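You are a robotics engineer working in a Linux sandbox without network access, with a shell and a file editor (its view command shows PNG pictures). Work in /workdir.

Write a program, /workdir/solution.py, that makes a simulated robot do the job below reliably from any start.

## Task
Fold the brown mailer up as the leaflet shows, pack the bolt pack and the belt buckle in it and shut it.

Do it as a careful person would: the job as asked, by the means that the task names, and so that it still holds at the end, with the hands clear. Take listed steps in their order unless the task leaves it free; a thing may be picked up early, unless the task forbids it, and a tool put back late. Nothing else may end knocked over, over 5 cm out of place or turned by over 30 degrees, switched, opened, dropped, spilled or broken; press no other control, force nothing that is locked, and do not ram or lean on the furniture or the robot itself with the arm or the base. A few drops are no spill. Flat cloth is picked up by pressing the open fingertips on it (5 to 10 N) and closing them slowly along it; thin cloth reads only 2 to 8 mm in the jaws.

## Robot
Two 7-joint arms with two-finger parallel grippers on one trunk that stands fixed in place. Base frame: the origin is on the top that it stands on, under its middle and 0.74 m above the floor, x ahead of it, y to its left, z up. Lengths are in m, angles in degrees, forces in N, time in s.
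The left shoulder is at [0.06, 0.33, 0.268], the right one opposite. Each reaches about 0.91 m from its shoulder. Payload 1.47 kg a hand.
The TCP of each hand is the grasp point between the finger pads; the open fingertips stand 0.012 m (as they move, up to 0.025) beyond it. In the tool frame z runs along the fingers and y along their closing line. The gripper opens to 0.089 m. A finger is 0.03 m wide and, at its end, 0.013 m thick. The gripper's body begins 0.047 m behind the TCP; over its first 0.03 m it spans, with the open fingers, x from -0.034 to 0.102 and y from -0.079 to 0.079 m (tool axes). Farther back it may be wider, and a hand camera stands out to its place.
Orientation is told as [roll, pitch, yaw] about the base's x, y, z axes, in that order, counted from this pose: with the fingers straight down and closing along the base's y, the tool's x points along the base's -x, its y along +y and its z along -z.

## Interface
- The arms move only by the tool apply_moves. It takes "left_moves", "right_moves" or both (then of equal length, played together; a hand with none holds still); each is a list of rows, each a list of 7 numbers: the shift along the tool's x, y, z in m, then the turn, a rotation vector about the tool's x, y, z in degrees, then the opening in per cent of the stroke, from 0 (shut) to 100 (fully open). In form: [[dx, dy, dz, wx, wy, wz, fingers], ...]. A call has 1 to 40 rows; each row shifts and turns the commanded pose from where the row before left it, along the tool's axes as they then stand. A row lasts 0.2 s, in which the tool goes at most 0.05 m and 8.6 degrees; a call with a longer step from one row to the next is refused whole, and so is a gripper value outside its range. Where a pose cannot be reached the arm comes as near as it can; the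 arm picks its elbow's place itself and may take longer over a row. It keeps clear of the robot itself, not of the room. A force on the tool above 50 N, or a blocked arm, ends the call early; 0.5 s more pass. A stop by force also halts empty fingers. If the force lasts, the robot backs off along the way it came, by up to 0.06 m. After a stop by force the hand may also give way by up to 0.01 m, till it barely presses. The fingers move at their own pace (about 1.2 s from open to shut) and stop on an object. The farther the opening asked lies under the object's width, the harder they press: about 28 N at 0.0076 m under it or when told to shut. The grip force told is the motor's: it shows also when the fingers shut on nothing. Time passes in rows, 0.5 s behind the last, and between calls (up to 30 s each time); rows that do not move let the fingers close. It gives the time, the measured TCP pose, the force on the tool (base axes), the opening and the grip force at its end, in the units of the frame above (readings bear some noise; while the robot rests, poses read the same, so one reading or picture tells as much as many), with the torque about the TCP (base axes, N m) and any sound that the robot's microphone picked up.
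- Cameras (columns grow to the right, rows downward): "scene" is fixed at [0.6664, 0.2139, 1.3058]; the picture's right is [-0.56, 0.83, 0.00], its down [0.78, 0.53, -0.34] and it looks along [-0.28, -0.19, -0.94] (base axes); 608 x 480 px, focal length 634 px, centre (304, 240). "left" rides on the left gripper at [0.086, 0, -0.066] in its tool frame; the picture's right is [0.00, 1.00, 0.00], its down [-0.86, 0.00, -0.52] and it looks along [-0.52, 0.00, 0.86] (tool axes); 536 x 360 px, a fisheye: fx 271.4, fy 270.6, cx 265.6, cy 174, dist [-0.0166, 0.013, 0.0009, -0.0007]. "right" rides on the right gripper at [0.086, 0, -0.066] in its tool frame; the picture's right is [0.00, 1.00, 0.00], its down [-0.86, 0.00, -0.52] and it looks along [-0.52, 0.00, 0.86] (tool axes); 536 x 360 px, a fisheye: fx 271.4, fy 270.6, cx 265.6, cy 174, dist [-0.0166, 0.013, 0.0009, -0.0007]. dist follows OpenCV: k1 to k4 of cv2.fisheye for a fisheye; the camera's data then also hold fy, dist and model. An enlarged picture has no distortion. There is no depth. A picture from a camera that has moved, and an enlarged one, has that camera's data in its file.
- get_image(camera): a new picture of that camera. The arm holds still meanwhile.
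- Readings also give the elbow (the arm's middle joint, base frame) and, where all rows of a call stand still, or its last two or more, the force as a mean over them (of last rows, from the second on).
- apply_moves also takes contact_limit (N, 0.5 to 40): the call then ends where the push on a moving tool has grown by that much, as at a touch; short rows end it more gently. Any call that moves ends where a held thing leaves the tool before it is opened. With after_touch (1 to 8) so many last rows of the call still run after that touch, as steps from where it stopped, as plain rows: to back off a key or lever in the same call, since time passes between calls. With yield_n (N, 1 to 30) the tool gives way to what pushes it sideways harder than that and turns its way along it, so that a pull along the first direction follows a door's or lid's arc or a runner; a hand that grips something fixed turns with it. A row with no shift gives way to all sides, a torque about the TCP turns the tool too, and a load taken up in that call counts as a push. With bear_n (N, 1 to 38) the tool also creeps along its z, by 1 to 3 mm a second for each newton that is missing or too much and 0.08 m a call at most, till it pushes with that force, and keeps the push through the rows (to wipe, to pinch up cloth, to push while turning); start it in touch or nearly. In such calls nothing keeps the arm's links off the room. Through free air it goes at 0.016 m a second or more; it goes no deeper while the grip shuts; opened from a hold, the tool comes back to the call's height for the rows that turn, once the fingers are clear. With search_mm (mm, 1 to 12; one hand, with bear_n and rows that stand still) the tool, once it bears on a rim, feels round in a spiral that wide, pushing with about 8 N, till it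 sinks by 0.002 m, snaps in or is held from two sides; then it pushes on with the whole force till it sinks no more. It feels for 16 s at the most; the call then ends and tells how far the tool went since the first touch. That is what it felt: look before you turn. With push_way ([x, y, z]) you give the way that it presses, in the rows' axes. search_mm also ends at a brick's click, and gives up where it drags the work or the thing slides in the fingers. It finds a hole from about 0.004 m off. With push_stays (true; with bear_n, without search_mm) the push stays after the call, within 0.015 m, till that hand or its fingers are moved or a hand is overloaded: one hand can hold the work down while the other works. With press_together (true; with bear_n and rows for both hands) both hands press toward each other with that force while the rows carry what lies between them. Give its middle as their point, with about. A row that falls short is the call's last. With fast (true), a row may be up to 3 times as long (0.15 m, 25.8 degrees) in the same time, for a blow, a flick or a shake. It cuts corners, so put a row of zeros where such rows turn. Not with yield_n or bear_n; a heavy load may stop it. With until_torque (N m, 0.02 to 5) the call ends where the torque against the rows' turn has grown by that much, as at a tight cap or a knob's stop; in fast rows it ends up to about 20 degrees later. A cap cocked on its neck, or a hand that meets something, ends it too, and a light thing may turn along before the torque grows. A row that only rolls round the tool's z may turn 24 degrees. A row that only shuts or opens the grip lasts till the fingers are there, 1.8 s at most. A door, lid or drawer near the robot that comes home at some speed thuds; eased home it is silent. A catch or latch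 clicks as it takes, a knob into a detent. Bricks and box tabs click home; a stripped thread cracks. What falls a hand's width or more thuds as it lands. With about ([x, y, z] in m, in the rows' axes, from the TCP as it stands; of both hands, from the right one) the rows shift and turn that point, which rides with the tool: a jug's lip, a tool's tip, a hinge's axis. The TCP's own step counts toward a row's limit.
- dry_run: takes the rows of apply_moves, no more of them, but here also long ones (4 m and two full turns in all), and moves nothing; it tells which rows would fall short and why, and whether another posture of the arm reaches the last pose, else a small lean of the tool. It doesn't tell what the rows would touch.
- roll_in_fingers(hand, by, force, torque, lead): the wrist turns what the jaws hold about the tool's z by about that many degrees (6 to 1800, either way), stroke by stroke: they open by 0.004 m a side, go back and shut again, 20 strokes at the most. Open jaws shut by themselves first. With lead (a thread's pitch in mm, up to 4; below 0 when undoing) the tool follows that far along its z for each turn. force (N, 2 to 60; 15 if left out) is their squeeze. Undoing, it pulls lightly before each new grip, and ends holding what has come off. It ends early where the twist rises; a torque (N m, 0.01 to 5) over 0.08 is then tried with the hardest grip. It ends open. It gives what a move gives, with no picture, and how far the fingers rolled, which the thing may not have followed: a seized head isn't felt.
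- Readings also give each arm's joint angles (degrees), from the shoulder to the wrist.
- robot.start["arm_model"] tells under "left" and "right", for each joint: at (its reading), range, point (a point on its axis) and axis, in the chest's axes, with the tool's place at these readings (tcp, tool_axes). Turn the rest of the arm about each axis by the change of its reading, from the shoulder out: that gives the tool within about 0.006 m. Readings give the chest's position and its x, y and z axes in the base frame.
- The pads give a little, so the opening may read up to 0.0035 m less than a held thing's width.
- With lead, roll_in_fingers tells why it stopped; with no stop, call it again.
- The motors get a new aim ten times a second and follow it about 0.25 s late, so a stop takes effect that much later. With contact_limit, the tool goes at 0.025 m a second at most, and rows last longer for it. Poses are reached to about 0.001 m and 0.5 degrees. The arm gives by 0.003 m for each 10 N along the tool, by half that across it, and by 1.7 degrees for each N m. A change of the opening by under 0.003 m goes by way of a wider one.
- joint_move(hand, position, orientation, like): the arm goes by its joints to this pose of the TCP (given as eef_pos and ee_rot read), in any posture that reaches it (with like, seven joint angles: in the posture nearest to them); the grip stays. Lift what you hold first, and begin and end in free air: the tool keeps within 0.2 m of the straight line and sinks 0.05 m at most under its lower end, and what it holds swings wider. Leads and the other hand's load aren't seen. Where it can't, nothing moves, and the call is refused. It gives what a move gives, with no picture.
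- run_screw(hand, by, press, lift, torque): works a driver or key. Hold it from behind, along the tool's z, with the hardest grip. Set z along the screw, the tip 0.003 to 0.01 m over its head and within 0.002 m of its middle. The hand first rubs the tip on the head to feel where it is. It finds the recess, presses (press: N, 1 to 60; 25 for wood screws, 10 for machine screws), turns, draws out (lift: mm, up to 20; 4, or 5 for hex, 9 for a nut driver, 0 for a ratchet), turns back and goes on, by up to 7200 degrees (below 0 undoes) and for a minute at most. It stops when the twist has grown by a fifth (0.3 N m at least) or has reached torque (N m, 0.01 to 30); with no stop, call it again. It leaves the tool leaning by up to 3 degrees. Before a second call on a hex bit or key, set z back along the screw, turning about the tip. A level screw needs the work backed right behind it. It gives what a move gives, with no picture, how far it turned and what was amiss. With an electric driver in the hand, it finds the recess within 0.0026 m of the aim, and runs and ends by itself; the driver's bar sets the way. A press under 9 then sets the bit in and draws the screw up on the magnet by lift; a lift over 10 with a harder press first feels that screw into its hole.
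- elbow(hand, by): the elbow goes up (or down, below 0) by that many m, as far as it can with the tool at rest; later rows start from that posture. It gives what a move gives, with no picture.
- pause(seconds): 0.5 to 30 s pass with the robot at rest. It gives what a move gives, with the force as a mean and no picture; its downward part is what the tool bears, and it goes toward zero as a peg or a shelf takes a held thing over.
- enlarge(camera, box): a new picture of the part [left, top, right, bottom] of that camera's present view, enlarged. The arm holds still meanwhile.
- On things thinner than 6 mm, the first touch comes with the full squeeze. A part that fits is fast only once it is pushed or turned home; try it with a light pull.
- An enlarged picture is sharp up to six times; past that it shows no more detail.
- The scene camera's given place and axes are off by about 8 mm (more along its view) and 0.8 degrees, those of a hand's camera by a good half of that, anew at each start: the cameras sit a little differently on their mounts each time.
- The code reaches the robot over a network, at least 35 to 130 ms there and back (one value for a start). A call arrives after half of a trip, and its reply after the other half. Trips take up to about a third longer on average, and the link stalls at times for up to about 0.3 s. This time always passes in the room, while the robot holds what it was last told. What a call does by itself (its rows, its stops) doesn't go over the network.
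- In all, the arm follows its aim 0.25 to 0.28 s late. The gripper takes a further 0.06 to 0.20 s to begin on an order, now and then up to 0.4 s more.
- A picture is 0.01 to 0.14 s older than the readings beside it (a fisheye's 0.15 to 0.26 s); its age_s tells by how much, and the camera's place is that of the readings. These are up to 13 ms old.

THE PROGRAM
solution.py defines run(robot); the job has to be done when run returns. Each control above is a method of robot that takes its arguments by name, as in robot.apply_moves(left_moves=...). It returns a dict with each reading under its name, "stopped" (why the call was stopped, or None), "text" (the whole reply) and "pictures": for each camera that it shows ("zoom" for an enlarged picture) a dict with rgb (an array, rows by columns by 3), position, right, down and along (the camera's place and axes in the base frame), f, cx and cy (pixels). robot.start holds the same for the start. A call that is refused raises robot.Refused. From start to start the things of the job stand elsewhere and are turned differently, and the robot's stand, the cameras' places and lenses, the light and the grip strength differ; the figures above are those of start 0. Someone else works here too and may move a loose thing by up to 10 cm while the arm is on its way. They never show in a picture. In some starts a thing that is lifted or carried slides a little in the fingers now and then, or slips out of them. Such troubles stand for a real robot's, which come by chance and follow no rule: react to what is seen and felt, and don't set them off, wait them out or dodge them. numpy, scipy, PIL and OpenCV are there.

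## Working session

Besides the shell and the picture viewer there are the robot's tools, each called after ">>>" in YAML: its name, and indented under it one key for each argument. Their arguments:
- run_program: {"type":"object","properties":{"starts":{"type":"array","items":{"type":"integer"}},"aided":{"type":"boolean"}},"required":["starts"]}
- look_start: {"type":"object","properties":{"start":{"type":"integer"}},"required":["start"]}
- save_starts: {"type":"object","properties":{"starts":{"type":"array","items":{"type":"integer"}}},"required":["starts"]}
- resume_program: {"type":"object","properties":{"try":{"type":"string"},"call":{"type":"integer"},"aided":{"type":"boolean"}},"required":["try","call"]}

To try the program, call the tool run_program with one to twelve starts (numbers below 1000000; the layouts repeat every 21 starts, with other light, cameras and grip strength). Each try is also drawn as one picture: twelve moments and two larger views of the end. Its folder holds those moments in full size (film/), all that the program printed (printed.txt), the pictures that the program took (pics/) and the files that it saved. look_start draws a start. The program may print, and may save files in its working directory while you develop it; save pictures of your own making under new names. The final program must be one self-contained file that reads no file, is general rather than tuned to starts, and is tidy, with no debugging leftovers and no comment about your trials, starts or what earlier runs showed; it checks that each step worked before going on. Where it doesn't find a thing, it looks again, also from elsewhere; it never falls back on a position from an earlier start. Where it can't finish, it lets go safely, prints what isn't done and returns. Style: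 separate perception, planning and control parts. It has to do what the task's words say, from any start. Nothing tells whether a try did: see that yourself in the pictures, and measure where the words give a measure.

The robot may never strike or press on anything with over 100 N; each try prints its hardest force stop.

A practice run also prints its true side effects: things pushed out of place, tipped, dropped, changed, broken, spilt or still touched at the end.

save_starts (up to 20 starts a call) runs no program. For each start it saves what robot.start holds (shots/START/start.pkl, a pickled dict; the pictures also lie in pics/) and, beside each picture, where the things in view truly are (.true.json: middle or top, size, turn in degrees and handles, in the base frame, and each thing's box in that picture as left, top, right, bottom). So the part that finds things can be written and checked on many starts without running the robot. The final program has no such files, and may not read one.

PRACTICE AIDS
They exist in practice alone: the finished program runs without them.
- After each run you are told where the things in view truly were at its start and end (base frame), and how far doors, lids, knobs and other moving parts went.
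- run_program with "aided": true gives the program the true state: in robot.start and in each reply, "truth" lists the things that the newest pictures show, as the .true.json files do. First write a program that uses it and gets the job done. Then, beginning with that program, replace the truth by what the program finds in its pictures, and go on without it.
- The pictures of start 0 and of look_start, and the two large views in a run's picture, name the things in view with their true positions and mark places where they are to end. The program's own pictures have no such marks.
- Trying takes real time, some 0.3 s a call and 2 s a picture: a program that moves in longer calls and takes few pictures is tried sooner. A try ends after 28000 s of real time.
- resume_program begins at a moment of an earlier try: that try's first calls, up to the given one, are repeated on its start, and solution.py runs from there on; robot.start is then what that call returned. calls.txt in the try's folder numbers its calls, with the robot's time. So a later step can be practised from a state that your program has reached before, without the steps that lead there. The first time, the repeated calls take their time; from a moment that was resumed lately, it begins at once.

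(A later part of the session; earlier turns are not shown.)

```bash
cd /workdir; cat src/d_strokes.py
```

```text
# ====================================================================== planning: the strokes
# A stroke is a dict of paths of the hand, in the order of their use. It is laid out in the mailer's frame for the
# side at +u; a mirrored frame gives the other side.

def slant(deg):
    """The direction in the v-z plane that rises by `deg` from +v."""
    return np.array([0, cos(deg), sin(deg)])


def on_front_wall(u, angle, reach):
    return np.array([u, -HALF_DEPTH, CARD / 2]) + reach * slant(180 - angle)


def on_lid(u, wall, lid, reach):
    """A point of the lid; `wall` and `lid` are the rise of the back wall and of the lid."""
    return np.array([u, HALF_DEPTH, CARD / 2]) + WALL * slant(wall) + reach * slant(lid)


def slide(start, goal, by, bulge=(0, 0)):
    """The frames of a mailer that slides from start to goal and turns by `by` on the way."""
    return [Frame(start.x + (goal.x - start.x) * f + bulge[0] * sin(180 * f),
                  start.y + (goal.y - start.y) * f + bulge[1] * sin(180 * f), start.yaw + by * f)
            for f in np.linspace(0, 1, 15)[1:]]


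def work_place(room, side, shift):
    """Where the mailer stands while this side is worked on: its flap then overhangs the table's edge."""
    if side > 0:
        return Frame(min(.29, room.front - .06), shift - .07, -60)
    return Frame(room.front - .092, shift - .085, 147)


def way_round(room, box, items):
    """The shift of the work places and the bulge of the slide to the first, such that the card keeps clear of the items."""
    outline = np.array([(*point, 0) for panel in PANELS.values() for a, b in zip(panel[3], panel[3][1:])
                        for point in np.linspace(a, b, 5)])
    low = outline[(np.abs(outline[:, 1]) < .12) & (outline[:, 0] < 0)]

    def merit(shift, bulge):
        first = work_place(room, 1, shift)
        swept = [frame.to_base(outline) for frame in slide(box, first, -((box.yaw - first.yaw) % 360), bulge)[3:]]
        swept = np.concatenate(swept + [work_place(room, -1, shift).to_base(low)])
        gap = min(np.linalg.norm(swept - item.frame.origin, axis=1).min() - item.size[0] / 2 for item in items)
        return min(gap, .025) - .2 * shift - .02 * np.linalg.norm(np.subtract(bulge, (.06, -.02)))
    return max(((shift, (x, y)) for shift in (0, .02, .04, .06) for x in (.03, .06) for y in (-.05, -.02, .01)), key=lambda w: merit(*w))


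def parking(arm, width):
    return [Frame(0, 0, 0).hand((.45, -handedness(arm) * y, .25), UP, U, width) for y in (.36, .28)]


def view_stroke(target, azimuth, elevation, distance, roll, width):
    """Sets the hand's camera off from the target by that bearing and distance, with the target clear of the fingers."""
    R = Frame(0, 0, 0).hand((0, 0, 0), bearing(azimuth, elevation + 17), bearing(azimuth, elevation - 73)).R
    R = turn(bearing(azimuth, elevation), roll) @ R
    return dict(view=[Hand(target + distance * bearing(azimuth, elevation) - R @ (.086, 0, -.066), R, width)])


def pinch_place(room, box):
    """Where the flat blank has to lie for its front wall to be pinched."""
    return Frame(room.front - .066, np.clip(box.y, -.12, .05), np.clip(box.yaw, 35, 50))


def drag_stroke(room, box, goal, u):
    """Sets the open fingertips on the flat blank at u and draws it towards the goal, as far as they stay over the table.

    The blank turns with fingers on a side wall; with fingers on its floor it only slides."""
    by = wrap(goal.yaw - box.yaw) if u else 0
    beyond = max(0, Frame(goal.x, goal.y, box.yaw + by).to_base(u * U)[0] - room.front + .06)
    hands = [frame.hand((u, 0, .009), UP, U if u else V, STROKE)
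             for frame in [box] + slide(box, Frame(goal.x - beyond, goal.y, 0), by)]
    return dict(approach=[hands[0].backed(.11), hands[0]], drag=hands)


def stroke_end(frame, path):
    """Where a thing ends that follows the hand along a level path."""
    spin = path[-1].R @ path[0].R.T
    x, y, _ = path[-1].p + spin @ (frame.origin - path[0].p)
    return Frame(x, y, frame.yaw + np.degrees(np.arctan2(spin[1, 0], spin[0, 0])))


def front_wall_stroke(box, skew, angle):
    """Pinches the front wall where it overhangs the table, and folds it from `angle` to well past upright."""
    def pinch(angle, width=0.):
        along = slant(180 - angle)
        return box.hand(on_front_wall(.06, angle, .036), along * cos(skew) + U * sin(skew), U * cos(skew) - along * sin(skew), width)
    start = pinch(angle, .03)
    return dict(approach=[start.backed(.06).shifted(.1 * UP), start.backed(.06), start],
                fold=[pinch(a) for a in np.linspace(angle, 130, 14)],
                ease=[pinch(a) for a in range(120, 79, -10)],
                leave=[pinch(80, .03), pinch(80, .03).backed(.09)])


def holder(box, angle, width=0., u=-.046, reach=.028, lean=22):
    """The hand that holds the mailer by its front wall and leans away from the side that is worked on."""
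    return box.hand(on_front_wall(u, angle, reach), slant(180 - angle) * cos(lean) - U * sin(lean), -U, width)


def carry_stroke(frames, angle, grip):
    """Grips the front wall, which stands at about `angle`, and slides the mailer through the frames."""
    start = holder(frames[0], 86, .05, **grip).shifted(frames[0].axes @ (0, -.04 * cos(angle), 0))
    end = holder(frames[-1], 86, .04, **grip)
    return dict(approach=[start.backed(.07), start],
                carry=[holder(frame, 90, **grip) for frame in frames],
                leave=[holder(frames[-1], 86, **grip), end, end.backed(.08)])


def lid_stroke(box, start, **ways):
    """Pinches the lid's wing and leads the back wall and the lid from `start` through these pairs of their angles."""
    def pinch(angles, width=0.):
        return box.hand(on_lid(.108, *angles, .072), U, slant(angles[1]), width)
    first, last = pinch(start, .04), pinch(ways['ease'][-1], .04)
    return dict(approach=[first.backed(.05).shifted(.08 * UP), first.backed(.05), first],
                **{name: [pinch(angles) for angles in way] for name, way in ways.items()}, leave=[last, last.backed(.06)])


def back_wall_stroke(box, wall, lid):
    """Folds the back wall as far as it goes, by way of the lid."""
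    return lid_stroke(box, (wall, lid), lift=np.linspace((wall, lid), (70, 70), 8),
                      fold=[(a, 75) for a in (80, 90, 100, 110, 120, 130, 140, 148, 154)],
                      ease=[(140, 73), (125, 68), (105, 62), (88, 55)])


def lid_tilt_stroke(box, wall, lid, upright):
    """Sets the back wall and the lid upright, or lays the lid back. The lid's crease springs back by about 28 degrees."""
    end, past = ((90, 88), (90, 118)) if upright else ((wall, wall - 38), (wall, wall - 66))
    return lid_stroke(box, (wall, lid), fold=np.linspace((wall, lid), past, 9), ease=np.linspace(past, end, 4))


def ear_stroke(box, out):
    """Sweeps the front (out = -1) or back (out = 1) ear round with the shut fingers, far past square."""
    def paddle(angle):
        rise, roll, swing = 36, 0, 0
        if out > 0:
            rise, roll = np.interp(angle, (50, 110), (29, 36)), np.interp(angle, (40, 80), (30, 0))
            swing = np.interp(angle, (0, 50, 100), (0, -15, 0))
        along, outward = bearing(-out * angle, 0), bearing(out * (90 - angle), 0)
        aim = bearing(swing, rise), slant(90 - roll)
        R = Frame(0, 0, 0).hand((0, 0, 0), *aim).R
        clear = CARD / 2 + .015 * abs(outward @ R[:, 0]) + .008 * abs(outward @ R[:, 1])
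        return box.hand(np.array([.09, out * HALF_DEPTH, .022 if out > 0 else .034]) + .038 * along + clear * outward, *aim)
    start = paddle(0).shifted(box.axes @ (0, out * .022, 0))
    return dict(approach=[start.shifted(box.axes @ (.07, 0, .05 * (out < 0))), start.shifted(box.axes @ (.05, 0, 0)), start],
                fold=[paddle(a) for a in (0, 20, 40, 60, 80, 100, 120, 135, 160 if out > 0 else 153)],
                leave=[paddle(120), paddle(90), paddle(90).shifted(box.axes @ (.075, 0, .01))])


def astride(box, u, z, pitch=90, width=.034):
    """The hand astride the side wall, told by the tip of its inner finger."""
    middle = np.array([u, 0, z]) - width / 2 * bearing(0, pitch + 90)
    return box.hand(middle, bearing(0, pitch) - np.interp(pitch, (45, 65), (0, .2)) * V, -V, width)


def wall_grip(box, z, width):
    return astride(box, .09 - width / 2, z, 90, width)


def side_wall_stroke(box, bent):
    """Scoops the side flap up, rolls it over the ears, and squeezes and draws its tabs into the floor's slots.

    A flap that is bent already is taken from above. The fingertip slides only under a light load, or it would curl."""
    def scoop(angle, pitch, width=0., reach=.112):
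        u, _, z = np.array([.0933, 0, CARD / 2]) + reach * bearing(0, angle) + .01 * bearing(0, angle - 90)
        return astride(box, u, z, pitch, width)

    def path(*points):
        return [astride(box, *p) for p in points]
    if bent:
        start = dict(approach=path((.14, .15, 50, .085), (.085, .078, 50, .085)),
                     lift=path((.036, .09, 50, .085), *np.linspace((.036, .09, 50, .085), (.077, .074, 60, .028), 12)))
    else:
        start = dict(approach=path((.26, .08, 42, 0), (.25, -.025, 42, 0), (.207, -.025, 42, 0)),
                     lift=[scoop(a, 42) for a in range(0, 61, 10)] + [scoop(75, 45, .034, .1), scoop(90, 55, .034, .082)]
                     + path((.092, .079, 62), (.083, .073, 65, .028)))
    return dict(**start, crease=path((.079, .066, 65, .022), (.081, .06, 65, .018)),
                ease=path((.081, .069, 62, .022), (.077, .073, 56, .028)),
                roll=path((.072, .071, 55, .034), (.068, .067, 55, .04), (.065, .058, 58, .04), (.063, .046, 68, .038),
                          (.063, .032, 85), (.064, .022)),
                squeeze=path((.072, .022, 90, .025), (.078, .024, 90, .019)) + [wall_grip(box, .029, .009), wall_grip(box, .033, .002)],
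                draw=[wall_grip(box, .018, .002)],
                release=[wall_grip(box, .022, .002), wall_grip(box, .022, .03), wall_grip(box, .085, .03)],
                press=path((.086, .085, 90, 0), (.086, .07, 90, 0), (.086, .055, 90, 0)),
                leave=path((.086, .1, 90, 0)))


def turn_stroke(box, frames):
    """Carries the mailer by its finished side wall."""
    def grip(frame, z=.04, width=0.):
        return frame.mirrored(box.side).hand((.09, -.01, z), UP, -V, width)
    return dict(approach=[grip(box, .12, .03), grip(box, width=.03)],
                carry=[grip(box)] + [grip(f, .044) for f in frames] + [grip(frames[-1])],
                leave=[grip(frames[-1], width=.03), grip(frames[-1], .13, .03)])


def tuck_stroke(box, wall, lid):
    """Pinches the tuck flap's end and folds it a little past square; it has to stay springy to hold the lid."""
    def pinch(angle, width=0.):
        along = slant(lid + angle)
        return box.hand(on_lid(.057, wall, lid, LID) + .027 * along, U + .2 * along, along, width)
    return dict(approach=[pinch(0, .08).backed(.1), pinch(0, .08)],
                fold=[pinch(a) for a in range(0, 111, 10)],
                ease=[pinch(a) for a in (95, 80, 65)],
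                leave=[pinch(65, .03), pinch(65, .03).backed(.1)])


def on_wing(wall, lid, angle, reach):
    """A point of the wing, and the direction in which the wing stands from its hinge."""
    across = U * cos(angle) + slant(lid + 90) * sin(angle)
    return on_lid(WING_HINGE, wall, lid, .066) + reach * across, across


def wing_bend_stroke(box, wall, lid):
    """Pinches the wing and bends it up."""
    def pinch(angle, width=0.):
        return box.hand(*on_wing(wall, lid, angle, .028), slant(lid), width)
    return dict(approach=[pinch(0, .06).backed(.08), pinch(0, .06)],
                fold=[pinch(a) for a in range(0, 81, 10)],
                ease=[pinch(60), pinch(45)],
                leave=[pinch(45, .03), pinch(45, .03).backed(.06)])


def wing_squeeze_stroke(box, wall, lid, lower):
    """Sweeps the wing over with one finger and squeezes it towards the lid, so far that it springs back to just past square.

    With `lower`, the same grip then tips the lid forwards."""
    def sweep(angle):
        tip = on_wing(wall, lid, angle, .04)[0] + .003 * on_wing(wall, lid, angle - 90, 0)[1]
        return box.hand(tip - .03 * slant(lid + 90), U, slant(lid), .052)

    def squeeze(rise, width=.012 if lower else .014):
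        tip = on_lid(.05 + .004 * lower, wall, rise, .066) + .007 * slant(rise + 90)
        return box.hand(tip, U + .3 * lower * slant(rise), slant(rise), width)
    rest = 125 if lower else lid
    return dict(approach=[sweep(15).backed(.05), sweep(15)],
                sweep=[sweep(a) for a in range(30, 141, 10)],
                squeeze=[squeeze(lid, .052), squeeze(lid)],
                lower=[squeeze(a) for a in np.linspace(lid, 151, 11) if lower],
                leave=[squeeze(136)] * lower + [squeeze(rest), squeeze(rest, .04), squeeze(rest, .04).backed(.1)])


def item_grip(item, frame, level, lean, way):
    """The shut hand on an item at that frame and level. The wrist leans along its length; the camera is at the end `way`."""
    height = level + .35 * item.size[2] + .012 * abs(sin(lean))
    tip = item.grip - .006 * sin(lean), 0, height
    return frame.hand(tip, bearing(0, 90 - lean), way * bearing(0, -lean), item.size[1]).opened(0.)


def pick_stroke(item, lean, way):
    grip = item_grip(item, item.frame, item.level, lean, way)
    round_it = grip.opened(.056 if item.level else .074)
    return dict(approach=[round_it.backed(.1), round_it.backed(.035)], down=[round_it], lift=[grip.shifted(.02 * UP)])


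def place_strokes(room, box, item, lean, way, goal, packed):
    """Ways to carry the picked item to the goal, turning either way round, and to set it down there.

    It stays over the table and goes low, except near the mailer. One that is packed comes in past the lid's wings, and is
    eased against the back wall to leave room for the tuck flap."""
    def carried(frame):
        apart = box_gap(box.from_base(frame.origin), *TRAY)
        return item_grip(item, frame, np.interp(apart, (.09, .14), (.085, .035)), lean, way)
    u = box.from_base(item.frame.origin)[0]
    gates = [box.to_base((np.clip(u, -.19, most), v, 0)) for most, v in ((.19, -.005), (.12, -.05), (.19, -.09))]
    gates = [Frame(x, y, goal.yaw) for x, y, _ in gates if x < max(room.front - .04, goal.x + .01)] if packed else [goal]
    down = item_grip(item, goal, CARD * packed + .002, lean, way)
    rest = down.shifted(box.axes @ (0, .009 * packed, 0))
    free = rest.opened(item.size[1] + .007)
    by = wrap(goal.yaw - item.frame.yaw)
    return [dict(carry=[carried(frame) for frame in [item.frame] + slide(item.frame, gate, spin) + [goal]],
                 lower=[down], settle=[rest], leave=[free, free.shifted(.09 * UP)])
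            for gate in gates for spin in (by, by - 360 * np.sign(by)) if abs(spin) < 290]


def hemmed_in(box, item):
    """Whether the mailer leaves no room for the hand round an item that lies beside it."""
    span = item.frame.to_base([(item.grip + along, across, 0) for along in (-.025, .025) for across in (-.08, 0, .08)])
    return not item.level and box_gap(box.from_base(span), *TRAY).min() < .008


def touching(item, others):
    """Whether another item lies where a finger has to go."""
    fingers = item.frame.to_base([(item.grip, across, .01) for across in (-.04, .04)])
    return any(cdist(fingers, other.rim()[:, 0]).min() < .02 for other in others if not other.level)


def free_spots(room, box, item, others):
    """Places on the table from where the item is easily packed, whichever way it lies."""
    front = min(.29, room.front - .065)
    spots = [(front, box.y + .27), (.21, box.y + .24), (front, box.y + .33), (front, box.y - .23), (front, box.y - .29)]
    return [spot for spot in spots if np.linalg.norm(spot - item.values[:2]) > .03
            and all(np.linalg.norm(spot - other.values[:2]) > .12 for other in others)]


def shove_strokes(room, box, item, others):
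    """Groups of ways to push an item that cannot be gripped, with the shut fingers; those towards a free spot come first."""
    def stroke(azimuth, back, camera):
        along = bearing(azimuth, 0)
        behind = ((item.frame.origin - item.rim()[:, 0]) @ along).max()
        first, last = (Frame(0, 0, 0).hand(item.frame.origin + (by - behind) * along + .009 * UP, back, camera) for by in (-.028, .07))
        return dict(approach=[first.shifted(.09 * UP)], down=[first], push=[last], leave=[last.shifted(.09 * UP - .01 * along)])

    def distance_left(azimuth):
        return cdist([item.values[:2] + .07 * bearing(azimuth, 0)[:2]], spots).min()
    spots = free_spots(room, box, item, others)
    azimuths = [a for a in item.frame.yaw + np.arange(0, 360, 30) if distance_left(a) < cdist([item.values[:2]], spots).min()]
    return [[stroke(a, back, bearing(a + spin, 0)) for back in (UP, bearing(a, 55), bearing(a - 70, 55), bearing(a + 70, 55))
             for spin in (0, 90, 180, 270)] for a in sorted(azimuths, key=distance_left)]


def backstop_strokes(box):
    """Ways to set the open fingertips behind the back wall, with the camera out of the other hand's way."""
    stops = [box.hand((-.02, HALF_DEPTH + .006, .03), slant(rise), camera, .07) for rise, camera in ((18, -UP), (8, UP))]
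    return [dict(approach=[stop.backed(.06), stop], leave=[stop.backed(.08)]) for stop in stops]


def shut_stroke(box):
    """Straddles the ridge of lid and tuck flap, leads the flap in behind the front wall and presses the lid down."""
    def spanning(lid, clear, front, width):
        rear = on_lid(0, 89, lid, .05) + (CARD / 2 + clear) * slant(lid - 90)
        across = unit(front - rear)
        return box.hand((front - width / 2 * across) if front[2] > .07 else (rear + width / 2 * across), np.cross(across, U), U, width)

    def straddle(lid, tuck, clear, width):
        on_flap = on_lid(0, 89, lid, LID) + .036 * slant(lid + tuck) + CARD / 2 * slant(lid + tuck - 90)
        return spanning(lid, clear, on_flap, width)

    def press(lid):
        return spanning(lid, 0, np.array([0, -.06, .07]), .066)

    def seat(z):
        return box.hand((0, -.035, z), UP, U)
    start = straddle(116, 52, .02, .085)
    return dict(approach=[start.backed(.06), start],
                lead=[straddle(*a) for a in ((125, 62, .02, .085), (133, 76, .014, .085), (139, 92, .008, .078),
                                             (144, 104, .004, .07), (149, 112, 0, .062), (154, 110, 0, .062), (158, 107, 0, .062))],
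                press=[press(164), press(173), press(177)],
                leave=[press(177).backed(.04), seat(.11)],
                seat=[seat(.08), seat(WALL + CARD + .0005)],
                away=[seat(.14)])
```

```bash
cd /workdir; cat src/c_see.py
```

```text
# ====================================================================== perception: pictures

def unclipped(rgb):
    """Makes up for overexposure: a colour that is at its limit is carried on as the other two suggest."""
    red, green, blue = rgb.astype(np.float32).transpose(2, 0, 1) + 1
    green = np.maximum(green, (green > 250) * np.where(blue < red, 1.3 * blue * (blue < 236), 1.16 * red * (red < 246)))
    red = np.maximum(red, (red > 250) * green * (green / blue) ** .9)
    blue = np.maximum(blue, (blue > 250) * green * (green / red) ** .6)
    return np.dstack([red, green, blue]).astype(np.float32)


class Picture:
    """A picture of a hand camera, read as maps of colours: 1 for yes, -1 for no, 0 where the robot hides the view.

    `mount` is the camera's own error (shift and turn in its axes), which all its pictures share."""

    def __init__(self, data, mount, robot_spheres):
        self.place, self.mount = np.array(data['position'], float), mount
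        self.axes = Rotation.from_matrix(np.array([data['right'], data['down'], data['along']]).T).as_matrix()
        self.focal, self.centre = np.array([data['f'], data['fy']]), np.array([data['cx'], data['cy']])
        self.lens = [*data['dist'][::-1], 1]
        smooth = cv2.GaussianBlur(unclipped(data['rgb']), (0, 0), .8) + 7
        self.maps = {'clear': self.unhidden(smooth, *robot_spheres)}
        # Colours are told relative to the light blue table, which takes out the camera's cast and exposure.
        colour = np.log(np.dstack([smooth[..., [0, 2]] / smooth[..., 1:2], smooth.mean(2)]))
        table = np.stack(np.meshgrid(np.arange(.02, .31, .004), np.arange(-.5, .39, .004), [0.]), -1).reshape(-1, 3)
        pixels = self.project(table)
        column, row = pixels[self.read('clear', pixels) > .99].astype(int).T
        if len(row) < 500:
            raise NoWay('the table is not in view')
        coolness = colour[row, column] @ (-1, 1, 0)
        bluish = colour[row, column][coolness > np.percentile(coolness, 92) - .1]
        reddish, blue, light = (colour - np.median(bluish, 0)).transpose(2, 0, 1)
        warmth = (reddish - blue) / 2
        is_table = np.minimum((.08 - np.hypot(reddish, blue) / 1.41) / .04, (light + .85) / .2)
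        is_card = np.minimum((.1 - np.abs(warmth - .395)) / .03, (light + 1.9) / .2)
        maps = dict(table=is_table, card=is_card, ground=np.maximum(is_table, is_card), red=(reddish - .65) / .1,
                    blue=(blue - .02) / .03, dark=np.min([-is_table, -light / .2, (.28 - warmth) / .03], 0),
                    white=np.minimum((.08 - np.abs(warmth - .14)) / .03, (light + .7) / .2))
        self.maps.update({name: np.clip(value, -1, 1) * self.maps['clear'] for name, value in maps.items()})
        self.maps.update(warmth=np.clip(warmth, 0, .42) / .2, thing=-self.maps['ground'], other=-self.maps['card'])

    def unhidden(self, image, centres, radii):
        rows, columns = image.shape[:2]
        off = (np.dstack(np.meshgrid(np.arange(1.5, columns, 4), np.arange(1.5, rows, 4))) - self.centre) / self.focal
        angle = np.linalg.norm(off, axis=2, keepdims=True)
        rays = np.dstack([off * np.sinc(angle / np.pi), np.cos(angle)]) @ self.axes.T
        reach = np.linalg.norm(centres - self.place, axis=1)
        far = reach > radii + .025
        hidden = (rays @ (centres - self.place)[far].T > np.sqrt(reach[far] ** 2 - radii[far] ** 2)).any(2)
        clear = cv2.resize((~hidden).astype(np.uint8), (columns, rows), interpolation=cv2.INTER_NEAREST)
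        return cv2.erode(clear * (angle.repeat(4, 0).repeat(4, 1)[:rows, :columns, 0] < 1.08), np.ones((5, 5)),
                         borderValue=0).astype(np.float32)

    @property
    def eye(self):
        return self.place + self.axes @ self.mount[:3]

    def project(self, points):
        d = (points - self.eye) @ (self.axes @ Rotation.from_rotvec(self.mount[3:]).as_matrix())
        off = np.hypot(d[..., 0], d[..., 1]) + 1e-12
        angle = np.minimum(np.arctan2(off, d[..., 2]), 1.5)
        return d[..., :2] * (angle * np.polyval(self.lens, angle ** 2) / off)[..., None] * self.focal + self.centre

    def read(self, name, pixels):
        return ndimage.map_coordinates(self.maps[name], np.moveaxis(pixels[..., ::-1], -1, 0), order=1)

    def at(self, name, points):
        return self.read(name, self.project(points))


# ====================================================================== perception: shapes

class Slab:
    """A convex prism with sample points: `fill` and `outline` on its middle plane, `rim` (point, tangent, outward) on its edges."""

    def __init__(self, outline, low, high, pitch):
        corners = np.array(outline, float)
        corners = corners[cv2.convexHull(corners.astype(np.float32), returnPoints=False)[:, 0]]
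        self.bounds = np.r_[corners.min(0), low], np.r_[corners.max(0), high]
        self.normals, self.offsets, rim = [UP, -UP], [high, -low], []
        for a, b in zip(corners, np.roll(corners, -1, 0)):
            along = unit(np.r_[b - a, 0])
            out, n = np.cross(along, UP), int(np.linalg.norm(b - a) / pitch + .7)
            self.normals.append(out)
            self.offsets.append(out[:2] @ a)
            rim += [(np.r_[a + (b - a) * (i + .5) / n, z], along, out + up * UP)
                    for i in range(n) for z, up in ((low, -1), (high, 1))]
            rim += [(np.r_[p, z], UP, out + way * along) for p, way in ((a, -1), (b, 1))
                    for z in np.arange(low + pitch, high - pitch / 2, 2 * pitch)]
        self.normals, self.offsets, self.rim = np.array(self.normals), np.array(self.offsets), np.array(rim)
        grid = np.stack(np.meshgrid(*(np.arange(a + pitch / 2, b, 1.6 * pitch) for a, b in zip(corners.min(0), corners.max(0))),
                                    [(low + high) / 2]), -1).reshape(-1, 3)
        self.fill = grid[(grid @ self.normals.T < self.offsets).all(1)]
        ring = np.c_[corners, np.full(len(corners), (low + high) / 2)]
        self.outline = np.linspace(ring, np.roll(ring, -1, 0), 5, endpoint=False, axis=1).reshape(-1, 3)

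    def crossed(self, eye, points):
        """Which lines of sight pass through the slab."""
        with np.errstate(divide='ignore', invalid='ignore'):
            rate = (points - eye) @ self.normals.T
            depth = (self.offsets - self.normals @ eye) / rate
        return np.where(rate < 0, depth, 0).max(1) < np.where(rate >= 0, depth, np.inf).min(1)


class Body:
    """Slabs that are placed by `values`: x, y, yaw and whatever else moves."""

    @property
    def frame(self):
        return Frame(*self.values[:3])

    def put(self, frame):
        self.values[:3] = frame.x, frame.y, frame.yaw

    def rim(self):
        return np.concatenate([slab.rim @ R.T + np.outer((1, 0, 0), t) for slab, (R, t) in zip(self.slabs, self.placements())])

    def covers(self, eye, points, but=()):
        return np.any([slab.crossed((eye - t) @ R, (points - t) @ R)
                       for i, (slab, (R, t)) in enumerate(zip(self.slabs, self.placements())) if i not in but], 0)

    def surround(self, eye, gap):
        """Points just outside of the body's silhouette."""
        rim = self.rim()[::3]
        points = rim[:, 0] + gap * rim[:, 2]
        return points[~self.covers(eye, points) & ~self.covers(eye, rim[:, 0] + .0003 * rim[:, 2])]


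class Mailer(Body):
    name, contrast, inside, outside = 'mailer', 'warmth', 'card', 'other'
    slabs = [Slab(panel[3], -CARD / 2, CARD / 2, .006) for panel in PANELS.values()]
    keys = list(PANELS)

    def __init__(self):
        self.values, self.fixed = np.zeros(3 + len(PANELS)), set()

    def fix(self, angles):
        """Notes folds that are locked at these angles."""
        self.fixed |= set(angles)
        for key, angle in angles.items():
            self[key] = angle

    def slot(self, key):
        return 3 + self.keys.index(key)

    def __getitem__(self, key):
        return float(self.values[self.slot(key)])

    def __setitem__(self, key, angle):
        self.values[self.slot(key)] = angle

    def placements(self):
        placed = {None: (self.frame.axes, self.frame.origin + CARD / 2 * UP)}
        creases = np.array([(*panel[2], 0) for panel in PANELS.values()]) * np.radians(self.values[3:, None])
        for (key, (parent, point, _, _)), fold in zip(PANELS.items(), Rotation.from_rotvec(creases).as_matrix()):
            (R, t), point = placed[parent], np.array([*point, 0])
            placed[key] = R @ fold, t + R @ (point - fold @ point)
        return list(placed.values())[1:]

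    def pattern(self, eye):
        fill = np.concatenate([slab.fill @ R.T + t for slab, (R, t) in zip(self.slabs, self.placements())])
        return [('card', fill[::7]), ('other', self.surround(eye, .012)[::2])]

    def branch(self, key):
        """The indices of a panel and of all that hang on it."""
        return [self.keys.index(key)] + [i for child, panel in PANELS.items() if panel[0] == key for i in self.branch(child)]


class Item(Body):
    """A thing to be packed. It is gripped across its width at `grip` along its length.

    It has a size, slabs and coloured marks on its top for each way to lie: face up, face down and on its side."""
    contrast, inside, outside = 'thing', 'thing', 'ground'

    def __init__(self, name, grip, *shapes):
        self.name, self.grip, self.shapes = name, grip, shapes
        self.values, self.level = np.zeros(3), 0.
        self.size, self.slabs, self.marks = shapes[0]

    def placements(self):
        return [(self.frame.axes, self.frame.origin + self.level * UP)] * len(self.slabs)

    def pattern(self, eye):
        top = [self.level + self.size[2]]
        return [(colour, self.frame.to_base(np.stack(np.meshgrid(np.linspace(*u, 6), np.linspace(*v, 4), top), -1).reshape(-1, 3)))
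                for colour, u, v in self.marks] + [('ground', self.surround(eye, .008)[::2])]


def block(start, end, width, low, high):
    return Slab(both_halves([(start, width / 2), (end, width / 2)], v=-1), low, high, .003)


def bolt_pack():
    flat = (.07, .045, .017), [block(-.035, .035, .045, 0, .017)]
    marks = [('white', (-.031, .031), (-.02, .005)), ('blue', (-.031, .031), (.012, .02))]
    return Item('bolt pack', 0, (*flat, marks), (*flat, marks[:1]),
                ((.07, .017, .045), [block(-.035, .035, .017, 0, .045)], [('white', (-.031, .031), (-.005, .005))]))


def belt_buckle():
    body = both_halves([(-.011, .014), (.011, .022), (.045, .0225), (.0505, .0175)], v=-1)
    tongue = both_halves([(-.0502, .004), (-.047, .0095), (-.04, .0125), (-.011, .0125)], v=-1)
    flat = (.098, .046, .022), [Slab(body, .001, .02, .003), Slab(tongue, .009, .012, .003)]
    marks = [('dark', (-.004, .026), (-.013, .013)), ('red', (.035, .045), (-.014, .014))]
    edgewise = [block(.004, .05, .02, 0, .045), block(-.011, .004, .02, .006, .039), block(-.049, -.011, .003, .011, .034)]
    return Item('belt buckle', .025, (*flat, marks), (*flat, [marks[0], ('thing', (-.034, -.016), (-.005, .005))]),
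                ((.098, .021, .046), edgewise, [('dark', (.005, .044), (-.005, .005))]))


# ====================================================================== perception: finding and fitting

def search(body, pictures, xs, ys, yaws):
    """Puts the body where its pattern of colours suits the pictures best, and tells how well: 1 at the most."""
    body.values[:2] = np.mean(xs), np.mean(ys)
    places = np.stack(np.meshgrid(xs, ys, [0.]), -1).reshape(-1, 1, 3)
    best = (-np.inf,)
    for yaw in yaws:
        body.values[2] = yaw
        score = np.mean([picture.at(colour, points - body.frame.origin + places).mean(1)
                         for picture in pictures for colour, points in body.pattern(picture.eye)], 0)
        best = max(best, (score.max(), *places[score.argmax(), 0, :2], yaw))
    body.values[:3] = best[1:]
    return best[0]


def overlap(mailer, picture):
    """How many pixels of card the mailer's silhouette covers, less those that are something else."""
    outlines = [slab.outline @ R.T + t for slab, (R, t) in zip(mailer.slabs, mailer.placements())]
    pixels = np.round(picture.project(np.concatenate(outlines))).astype(np.int32)
    covered = np.zeros(picture.maps['card'].shape, np.uint8)
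    for polygon in np.split(pixels, np.cumsum([len(outline) for outline in outlines[:-1]])):
        cv2.fillPoly(covered, [polygon], 1)
    return picture.maps['card'][covered > 0].sum()


def swing_to_fit(mailer, pictures, expected):
    """Turns the folds to where the silhouette suits the pictures best. Each stays at its expected angle unless the gain is clear."""
    slots, usual = [mailer.slot(key) for key in expected], np.array(list(expected.values()))
    sizes = np.array([min(100, sum(len(mailer.slabs[i].fill) for i in mailer.branch(key))) for key in expected])
    choices = [[a for a in around(angle, 144, 9) if (-75 if key == 'lid' else -9) < a < 140] for key, angle in expected.items()]

    def merit(angles):
        mailer.values[slots] = angles
        return sum(overlap(mailer, picture) for picture in pictures) - sizes @ np.interp(np.abs(angles - usual), (0, 18, 140), (0, 3, 5))
    mailer.values[slots] = max(product(*choices), key=merit)


def match_edges(body, picture, reach):
    """For the rim points on the silhouette: their indices, their normals, the nearest edges in the picture, and which have one."""
    point, along, out = body.rim().transpose(1, 0, 2)
    index = np.flatnonzero(~body.covers(picture.eye, point + .0002 * out) & (picture.at('clear', point) > .99))
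    aside = np.cross(along[index], point[index] - picture.eye)
    aside *= np.sign((aside * out[index]).sum(1, keepdims=True)) / np.linalg.norm(aside, axis=1, keepdims=True)
    wide = ~body.covers(picture.eye, point[index] + .006 * aside)
    index, aside = index[wide], aside[wide]
    here = picture.project(point[index])
    normal = (picture.project(point[index] + .001 * along[index]) - here) @ [[0, 1], [-1, 0]]
    normal *= np.sign(((picture.project(point[index] + .001 * aside) - here) * normal).sum(1, keepdims=True))
    normal /= np.linalg.norm(normal, axis=1, keepdims=True) + 1e-12
    steps = np.arange(-reach, reach + .1, .5)

    def profile(name, shift):
        return picture.read(name, here[:, None] + (steps + shift)[:, None] * normal[:, None])
    drop = profile(body.contrast, -1.5) - profile(body.contrast, 1.5)
    drop *= (profile(body.inside, -3) > 0) & (profile(body.outside, 3) > 0)
    peak = (drop / (1 + (steps / reach) ** 2)).argmax(1)
    weight = np.clip(drop - .6 * drop[np.arange(len(peak)), peak, None], 0, None) * (np.abs(steps - steps[peak, None]) < 2.6)
    offset = weight @ steps / (weight.sum(1) + 1e-9)
    return index, normal, here + offset[:, None] * normal, drop.max(1) > .2


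def fit(body, pictures, folds=(), mount=None):
    """Fits the body's place, the named folds and, if given, the camera's mount to the edges in the pictures.

    Tells which share of the silhouette is borne out in the worst picture; 0 if the place stays uncertain."""
    unknowns = [(body.values, i, spread) for i, spread in enumerate((.02, .02, 10))]
    unknowns += [(body.values, body.slot(key), 4) for key in folds]
    unknowns += [(mount, i, .003 if i < 3 else .005) for i in range(6) if mount is not None]
    moved = np.zeros(len(unknowns))

    def misses():
        points = body.rim()[:, 0]
        return [((edge - picture.project(points[index])) * normal).sum(1) + 99 * ~found
                for picture, (index, normal, edge, found) in zip(pictures, matches)]
    for reach in (16, 12, 8, 5, 4, 3, 3):
        matches = [match_edges(body, picture, reach) for picture in pictures]
        miss, slopes = np.concatenate(misses()), []
        for values, i, spread in unknowns:
            values[i] += spread / 100
            slopes.append(100 * (miss - np.concatenate(misses())))
            values[i] -= spread / 100
        J, step = np.array(slopes).T, np.zeros(len(unknowns))
        for _ in range(6):
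            weight = (miss < 50) / (1 + ((miss - J @ step) / (reach / 4)) ** 2) ** 2
            firmness = J.T * weight @ J + np.eye(len(unknowns))
            step = np.linalg.solve(firmness, J.T * weight @ miss - moved)
        moved += step
        for (values, i, spread), change in zip(unknowns, step):
            values[i] += spread * change
    if (np.sqrt(np.diag(np.linalg.inv(firmness))[:3]) > (.05, .05, .12)).any():
        return 0.
    return min((np.abs(miss) < 1.5).sum() / max(len(miss), 50) for miss in misses())


def around(middle, span, step):
    return middle + np.linspace(-span, span, 2 * round(span / step) + 1)


def locate_mailer(mailer, pictures, expected):
    """Finds the mailer near its last place, with the folds in `expected` at that or any other angle. Tells whether it has."""
    before = mailer.values.copy()
    loose = [key for key in PANELS if key in expected or mailer[key] and key not in mailer.fixed]
    for span in (0, .13):
        if span:
            search(mailer, pictures, around(before[0], span, .013), around(before[1], span, .013), around(before[2], 48, 6))
        fit(mailer, pictures, loose)
        for _ in range(2):
            swing_to_fit(mailer, pictures, expected)
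            share = fit(mailer, pictures, loose)
        if share > .6:
            return True
        mailer.values[:] = before
    return False


def locate_item(item, picture, middle, span, box):
    """Finds the item within `span` of `middle`, on the table or in the box. Tells whether it has."""
    best = 0, item.values.copy(), (item.size, item.slabs, item.marks), 0.
    for shape, least in zip(item.shapes, (.45, .75, .75)):
        item.size, item.slabs, item.marks = shape
        score = search(item, [picture], around(middle[0], span, .007), around(middle[1], span, .007), range(0, 360, 12))
        item.level = CARD * bool((np.abs(box.from_base(item.frame.origin)[:2]) < (.09, HALF_DEPTH)).all())
        if score > least:
            share, face_up = fit(item, [picture]), shape is item.shapes[0]
            if share > .45 and (face_up or score + share > max(1.4, best[0])):
                best = score + share, item.values.copy(), shape, item.level
            if face_up:
                break
    merit, item.values[:], (item.size, item.slabs, item.marks), item.level = best
    return merit > 0


def table_edge(pictures, axis, others):
    """Where the table ends along the base's x or y, from lines of samples at `others` on the other axis."""
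    steps = np.arange(.2, .7, .001)
    points = np.zeros((len(steps), len(others), 3))
    points[..., axis], points[..., 1 - axis] = steps[:, None], others
    drops = np.zeros(len(steps))
    for picture in pictures:
        if picture.eye[axis] < .3:
            table, clear = picture.at('table', points), picture.at('clear', points) > .99
            drops[6:-6] += ((table[:-12] - table[12:]) * (clear[:-12] & clear[12:])).sum(1)
    if drops.max() < .2 * len(others):
        raise Trouble("the table's edge is not found")
    near = np.abs(steps - steps[drops.argmax()]) < .012
    return float(np.average(steps[near], weights=np.clip(drops[near] - drops.max() / 2, 0, None)))
```

```bash
cd /workdir; cat src/e_control.py; cat src/a_base.py
```

```text
# ====================================================================== control

class Arms:
    """Moves the arms and keeps the newest readings."""

    def __init__(self, robot, room):
        self.robot, self.room, self.reply = robot, room, robot.start
        self.aim = {}
        for arm in OTHER:
            self.aim[arm] = self.measured(arm)
        self.clicks = 0
        self.begun = {arm: self.joints(arm) for arm in OTHER}      # the posture in which the present stroke began
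        self.shunned = {arm: [] for arm in OTHER}                  # such postures from which the arm did not get through

    def note(self, reply):
        self.reply = reply
        self.clicks += sum(line.count('click') for line in reply['text'].splitlines() if 'heard' in line)

    def measured(self, arm):
        R = Rotation.from_euler('xyz', self.reply[arm + '_ee_rot'], degrees=True).as_matrix() @ FINGERS_DOWN
        width = self.aim[arm].width if arm in self.aim else self.opening(arm)
        return Hand(self.reply[arm + '_eef_pos'], R, width)

    def joints(self, arm):
        return np.array(self.reply[arm + '_joint angles'], float)

    def opening(self, arm):
        return float(np.clip(self.reply[arm + '_gripper_width'], 0, STROKE))

    def force(self, arm):
        return np.array(self.reply[arm + '_ft_force'], float)

    def rows(self, arm, path):
        rows = []
        for last, hand in zip([self.aim[arm]] + path, path):
            spin = np.degrees(Rotation.from_matrix(last.R.T @ hand.R).as_rotvec())
            rows.append([float(x) for x in (*last.R.T @ (hand.p - last.p), *spin, min(100, 100 * hand.width / STROKE))])
        return {arm + '_moves': rows}

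    def gets_through(self, arm, stroke, other_stays=True):
        """Asks the robot itself, and moves nothing."""
        text = self.robot.dry_run(**self.rows(arm, whole(stroke)))['text']
        return 'fall short' not in text or 'other arm' in text and not other_stays

    def move(self, arm, path, step=.012, swing=5, carrying=False, **options):
        """Takes the hand along the path. Tells whether a touch, where one was asked for, ended the move.

        Card may slide out of the fingers, unless the hand is carrying."""
        hands = between([self.aim[arm]] + list(path), step, swing)
        while hands:
            batch, hands = hands[:40], hands[40:]
            self.note(self.robot.apply_moves(**self.rows(arm, batch), **options))
            self.aim[arm] = batch[-1]
            stopped = self.reply['stopped'] or ''
            short = 'out of reach' in self.reply['text']
            if stopped or short:
                self.aim[arm] = self.measured(arm)
            if short or 'blocked' in stopped:
                self.shunned[arm].append(self.begun[arm])
            if 'changed by as much' in stopped:
                return True
            if 'left the tool' in stopped and not carrying:
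                row = re.search(r'row (\d+)', stopped)
                hands = between([self.aim[arm]] + batch[int(row[1]) - 1 if row else -1:] + hands, step, swing)
            elif stopped or short:
                raise Trouble(f'the {arm} arm did not get through: {stopped or "it fell short"}')
        return False

    def reach(self, arm, path, limit=5.):
        """Takes the hand along a path that should be free, and stops if it meets something."""
        if self.move(arm, path, step=.005, contact_limit=limit):
            raise Trouble(f'the {arm} hand has met something in its way')

    def grip(self, arm, width):
        if abs(width - self.aim[arm].width) > .001:
            self.move(arm, [self.aim[arm].opened(width)])

    def postures(self, arm, paths, other, at, margin):
        """Yields the index of a path and a posture to begin it in, the most comfortable first."""
        for score, index, first in best_postures(self.room, arm, paths, self.joints(arm), other, at):
            if score > margin and (len(paths[index]) == 1 or all(np.abs(first - bad).max() > 20 for bad in self.shunned[arm])):
                yield index, first

    def comfort(self, arm, first, path, other, at):
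        track, arrived = follow(arm, first, path)
        return comfort(self.room, arm, track, other, at)[0] if arrived[0] else -np.inf

    def prepare(self, arm, *strokes, either_way=False, at=AT_WORK, margin=.004, aside=-np.inf, clear_of=None):
        """Brings the hand to the start of one of the strokes, in a posture that suits all of it, and gives that stroke.

        With either_way, the hand may also be turned by half a turn about the fingers. The whole arm starts at least
        `aside` out on its own side, and clear of the other arm as it stands or, with clear_of, as it is going to."""
        if self.in_work(arm):
            self.withdraw(arm)
        if either_way:
            strokes += tuple({name: [hand.flipped() for hand in path] for name, path in s.items()} for s in strokes)
        paths, other = [whole(stroke) for stroke in strokes], self.joints(OTHER[arm])
        found = self.postures(arm, paths, other if clear_of is None else clear_of, at, margin)
        for index, first in islice((way for way in found if outwards(arm, way[1]) > aside), 5):
            if self.go_to(arm, first, paths[index][0]):
                as_planned = np.abs(self.joints(arm) - first).max() < 10
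                if len(paths[index]) == 1 or ((as_planned or self.comfort(arm, self.joints(arm), paths[index], other, at) > 0)
                                              and self.gets_through(arm, strokes[index], other_stays=False)):
                    return strokes[index]
                self.shunned[arm].append(first)
        raise NoWay(f'the {arm} arm finds no way to its work')

    def prepare_past(self, arm, strokes, at, margin):
        """Like prepare, but the other arm first goes to where it leaves the most room."""
        paths, other = [whole(stroke) for stroke in strokes], OTHER[arm]
        for index, first in islice(self.postures(arm, paths, None, at, margin), 1):
            places = [[hand] for place in parking(other, 0.) for hand in (place, place.flipped())]
            parked = [q for _, _, q in best_postures(self.room, other, places, self.joints(other), first, IN_AIR) if outwards(other, q) > .13]
            if parked and self.comfort(arm, first, paths[index], parked[0], at) > margin:
                self.park(other, first)
                return self.prepare(arm, *strokes, at=at, margin=margin)
        raise NoWay(f'the {arm} arm does not reach its work')

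    def park(self, arm, clear_of=None):
        """Takes the arm out of the other's way."""
        places = parking(arm, self.aim[arm].width)
        if clear_of is not None or min(np.linalg.norm(place.p - self.aim[arm].p) for place in places) > .02:
            self.prepare(arm, *(dict(park=[place]) for place in places), either_way=True, at=IN_AIR, aside=.13, clear_of=clear_of)

    def go_to(self, arm, posture, hand):
        """Takes the arm round all obstacles to the posture that has its hand at `hand`. Tells whether there was a way.

        The robot may take up another posture than it is asked to, so each leg is checked from the readings."""
        for _ in range(4):
            route = Route(self.room, arm, self.joints(arm), posture, self.joints(OTHER[arm]))
            for waypoint in route.waypoints:
                if route.clearance(self.joints(arm), waypoint)[0] < .8 * route.wanted:
                    break
                last = waypoint is route.waypoints[-1]
                try:
                    self.swing(arm, waypoint, hand if last else None)
                except self.robot.Refused:
                    return False
                if last:
                    self.begun[arm] = posture
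                    self.grip(arm, hand.width)
                    return True
            else:
                break
        return False

    def swing(self, arm, posture, hand=None):
        """Goes to the posture by the joints, with the hand just at `hand` if that is given. A stopped arm goes back."""
        def go(posture, hand=None):
            (p,), (R,) = tool_pose(arm, posture) if hand is None else ([hand.p], [hand.R])
            self.note(self.robot.joint_move(hand=arm, position=p.tolist(), orientation=roll_pitch_yaw(R), like=posture.tolist()))
            self.aim[arm] = self.measured(arm) if self.reply['stopped'] else Hand(p, R, self.aim[arm].width)
            return self.reply['stopped']
        before = self.joints(arm)
        stopped = go(posture, hand)
        if stopped:
            go(before)
            raise Trouble(f'the {arm} arm was stopped on its way: {stopped}')

    def wait(self, seconds):
        self.note(self.robot.pause(seconds=seconds))

    def feel(self, arm, what, low, high):
        """Checks by the opening that the shut fingers hold what they should."""
        if self.opening(arm) > high:
            self.wait(1)
        if not low < self.opening(arm) < high:
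            raise Trouble(f'the {arm} hand has not got {what}')

    def in_work(self, arm):
        return self.room.depth_in_work(self.aim[arm].p) > .008

    def withdraw(self, arm):
        """Opens the fingers and draws the hand out of the work, backwards or else upwards."""
        self.grip(arm, min(STROKE, max(self.opening(arm) + .012, .035)))
        back = -self.aim[arm].R[:, 2]
        for way in (back, UP, unit(UP + U), unit(back + UP)):
            path = [self.aim[arm], self.aim[arm].shifted(.08 * way)]
            gaps = self.room.gaps(arm, follow(arm, self.joints(arm), path)[0][:, 0], None)[:len(self.room.fixed)].min(0)
            if gaps.min() < min(.004, gaps[0] - .001):
                continue
            try:
                self.move(arm, path[1:], step=.008)
            except (Trouble, self.robot.Refused) as trouble:
                print(trouble)
            if not self.in_work(arm):
                return
        raise Trouble(f'the {arm} hand does not come free')


class Eyes:
    """Takes the hands' cameras to where they see things."""

    def __init__(self, arms):
        self.arms, self.mounts = arms, {arm: np.zeros(6) for arm in OTHER}

    def picture(self, arm):
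        self.arms.wait(.5)
        data = self.arms.robot.get_image(camera=arm)['pictures'][arm]
        return Picture(data, self.mounts[arm], robot_spheres(self.arms.reply))

    def pictures(self, arm, target, bearings, distance, rolls=(0, 180, 90, -90)):
        """Pictures of the target, from each of the bearings that the arm can reach."""
        for azimuth, elevation in bearings:
            views = [view_stroke(np.array(target), azimuth, elevation, distance, roll, self.arms.aim[arm].width) for roll in rolls]
            try:
                self.arms.prepare(arm, *views, at=IN_AIR, margin=.015)
                yield self.picture(arm)
            except NoWay:
                continue

    def calibrate(self, arm, mailer):
        """Finds the flat blank, and from several views of it how the camera truly sits on the hand. Gives the pictures."""
        views = ((-.11, (0, -30)), (0, (-100, -140, -70)), (.11, (0, -30)), (0, (100, 50)))
        for elevations in ((73, 60), (56, 66)):
            pictures = []
            for y, azimuths in views:
                bearings = [(handedness(arm) * a, e) for e in elevations for a in azimuths]
                pictures += islice(self.pictures(arm, (.22, handedness(arm) * y, 0), bearings, .38, rolls=(0,)), 1)
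            self.mounts[arm][:] = 0
            if len(pictures) > 1:
                search(mailer, pictures, np.arange(.06, .38, .016), np.arange(-.26, .27, .016), range(0, 360, 9))
                if fit(mailer, pictures, mount=self.mounts[arm]) > .6:
                    return pictures
        raise Trouble('the flat blank is not found')

    def find_mailer(self, mailer, azimuth, folds):
        """Sees where the mailer is and how these folds stand. A fold that isn't as expected is seen from a second side too."""
        target, expected, good = mailer.frame.to_base((0, .03, .02)), {key: mailer[key] for key in folds}, []
        bearings = [(azimuth + a, e) for a, e in ((0, 62), (30, 66), (-30, 66), (0, 48), (70, 70), (-70, 70))]
        for picture in self.pictures('right', target, bearings, .36):
            if locate_mailer(mailer, good + [picture], expected):
                if good or all(abs(mailer[key] - angle) < 15 for key, angle in expected.items()):
                    return
                good.append(picture)
        if not good:
            raise Trouble('the mailer is not found')

    def find_item(self, item, box, *likely):
        """Looks for the item round the likely places and then all along the table. Tells whether it is found."""
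        along_table = sorted(((.2, y) for y in (-.4, -.17, -.04, .09, .2, .38)), key=lambda place: abs(place[1] - likely[0][1]))
        for middle in (*likely, *along_table):
            arm = 'left' if middle[1] > box.y + .05 else 'right'
            away = np.degrees(np.arctan2(middle[1] - SHOULDER[arm][1], middle[0] - SHOULDER[arm][0]))
            bearings = [(away + a, e) for a, e in ((0, 73), (60, 73), (-60, 73), (0, 55), (90, 55), (-90, 55))]
            self.arms.park(OTHER[arm])
            for picture in islice(self.pictures(arm, (*middle[:2], 0), bearings, .32), 2):
                if locate_item(item, picture, middle, .16, box):
                    return True
        return False
"""Folds a roll-end mailer, packs a bolt pack and a belt buckle in it and shuts it."""
import re
from contextlib import suppress
from functools import partial
from itertools import islice, product
from operator import itemgetter

import cv2
import numpy as np
from scipy import ndimage
from scipy.spatial.distance import cdist
from scipy.spatial.transform import Rotation

OTHER = {'left': 'right', 'right': 'left'}
UP = np.array([0., 0., 1.])


class Trouble(Exception):
    """A step cannot be done, or did not work."""


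class NoWay(Trouble):
    """Trouble that is known before anything has moved."""


# ====================================================================== geometry

def sin(deg):
    return np.sin(np.radians(deg))


def cos(deg):
    return np.cos(np.radians(deg))


def unit(v):
    v = np.asarray(v, float)
    return v / np.linalg.norm(v)


def turn(axis, deg):
    return Rotation.from_rotvec(unit(axis) * np.radians(deg)).as_matrix()


def wrap(deg):
    return (deg + 180) % 360 - 180


def bearing(azimuth, elevation):
    return np.array([cos(azimuth) * cos(elevation), sin(azimuth) * cos(elevation), sin(elevation)])


class Frame:
    """A frame on the table top. With side = -1 its first axis is mirrored."""

    def __init__(self, x, y, yaw, side=1):
        self.x, self.y, self.yaw, self.side = x, y, yaw, side
        self.origin = np.array([x, y, 0.])
        self.axes = turn(UP, yaw) * [side, 1, 1]

    def mirrored(self, side):
        return Frame(self.x, self.y, self.yaw, side)

    def to_base(self, points):
        return np.asarray(points, float) @ self.axes.T + self.origin

    def from_base(self, points):
        return (np.asarray(points, float) - self.origin) @ self.axes

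    def hand(self, tip, back, camera, width=0.):
        """The hand whose fingertips flank `tip`, with its wrist towards `back` and its camera towards `camera`."""
        z = -unit(self.axes @ back)
        y = unit(np.cross(z, self.axes @ camera))
        return Hand(self.to_base(tip) - z * finger_reach(width), np.stack([np.cross(y, z), y, z], 1), width)


STROKE = 0.089
FINGERS_DOWN = np.diag([-1., 1., -1.])


def finger_reach(width):
    """How far the fingertips stand beyond the TCP; the fingers swing on parallel links."""
    swing = (width / 2 - 0.009) / 0.055
    return 0.012 + 0.055 * (np.sqrt(1 - swing ** 2) - 0.7644)


class Hand:
    """A pose of the TCP with an opening of the fingers."""

    def __init__(self, p, R, width):
        self.p, self.R, self.width = np.asarray(p, float), R, width

    def shifted(self, by):
        return Hand(self.p + by, self.R, self.width)

    def backed(self, by):
        return self.shifted(-by * self.R[:, 2])

    def opened(self, width):
        return Hand(self.p, self.R, width)

    def flipped(self):
        return Hand(self.p, self.R * [-1, -1, 1], self.width)


def roll_pitch_yaw(R):
    """The hand's axes as the robot is told them."""
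    R = R @ FINGERS_DOWN
    yaw = np.degrees(np.arctan2(R[1, 0], R[0, 0]))
    R = turn(UP, -yaw) @ R
    return np.degrees([np.arctan2(-R[1, 2], R[1, 1]), np.arctan2(-R[2, 0], R[0, 0])]).tolist() + [float(yaw)]


def whole(stroke):
    return sum(stroke.values(), [])


def between(path, step, swing):
    """The path cut into pieces no longer than `step` and `swing`, without its first pose."""
    out = []
    for a, b in zip(path, path[1:]):
        spin = Rotation.from_matrix(a.R.T @ b.R).as_rotvec()
        n = max(1, int(np.ceil(max(np.linalg.norm(b.p - a.p) / step, np.degrees(np.linalg.norm(spin)) / swing) - 1e-6)))
        out += [Hand(a.p + (b.p - a.p) * i / n, a.R @ Rotation.from_rotvec(spin * i / n).as_matrix(), b.width)
                for i in range(1, n + 1)]
    return out


# ====================================================================== the mailer
# Its frame: u along the front wall, v from the front wall to the lid, z up, from the middle of its floor.

U, V = np.array([1., 0., 0.]), np.array([0., 1., 0.])
CARD, HALF_DEPTH, WALL, LID, WING_HINGE = .003, .0565, .063, .1096, .0827
TRAY = (-.097, -.062, -1), (.097, .062, .07)
EAR = [(.09, .0595), (.138, .0595), (.142, .0635), (.142, .1012), (.1175, .115), (.09, .117)]
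WING = [(.0827, .1225), (.0905, .124), (.103, .1305), (.117, .1425), (.1355, .168), (.1355, .2025), (.0827, .222)]
TUCK = [(.077, .229), (.077, .2645), (.0755, .272), (.071, .2786), (.0647, .283), (.057, .2845)]


def mirrored(outline, u=1, v=1):
    return [(u * a, v * b) for a, b in outline]


def both_halves(half, u=1, v=1):
    return half + mirrored(half, u, v)[::-1]


# Each panel: the panel that it hangs on, a point and the direction of that crease, and its outline in the flat blank.
PANELS = {'floor': (None, (0, 0), (1, 0), both_halves([(.0933, -.0565), (.0933, .0565)], u=-1)),
          'front': ('floor', (0, -.0565), (-1, 0), both_halves([(.09, -.0565), (.09, -.1192)], u=-1)),
          'back': ('floor', (0, .0565), (1, 0), both_halves([(.09, .0565), (.09, .1194)], u=-1)),
          'lid': ('back', (0, .1194), (1, 0), both_halves([(.0827, .1194), (.0827, .229)], u=-1)),
          'tuck': ('lid', (0, .229), (1, 0), both_halves(TUCK, u=-1))}
for s in (1, -1):
    PANELS.update({
        ('front ear', s): ('front', (s * .09, 0), (0, -s), mirrored(EAR, s, -1)),
        ('back ear', s): ('back', (s * .09, 0), (0, -s), mirrored(EAR, s)),
        ('outer', s): ('floor', (s * .0933, 0), (0, -s), both_halves([(s * .0933, .0577), (s * .1562, .0577)], v=-1)),
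        ('top', s): (('outer', s), (s * .1562, 0), (0, -s), both_halves([(s * .1562, .053), (s * .163, .053)], v=-1)),
        ('inner', s): (('top', s), (s * .163, 0), (0, -s), both_halves([(s * .163, .053), (s * .2245, .0505)], v=-1)),
        ('wing', s): ('lid', (s * WING_HINGE, 0), (0, -s), mirrored(WING, s))})
```

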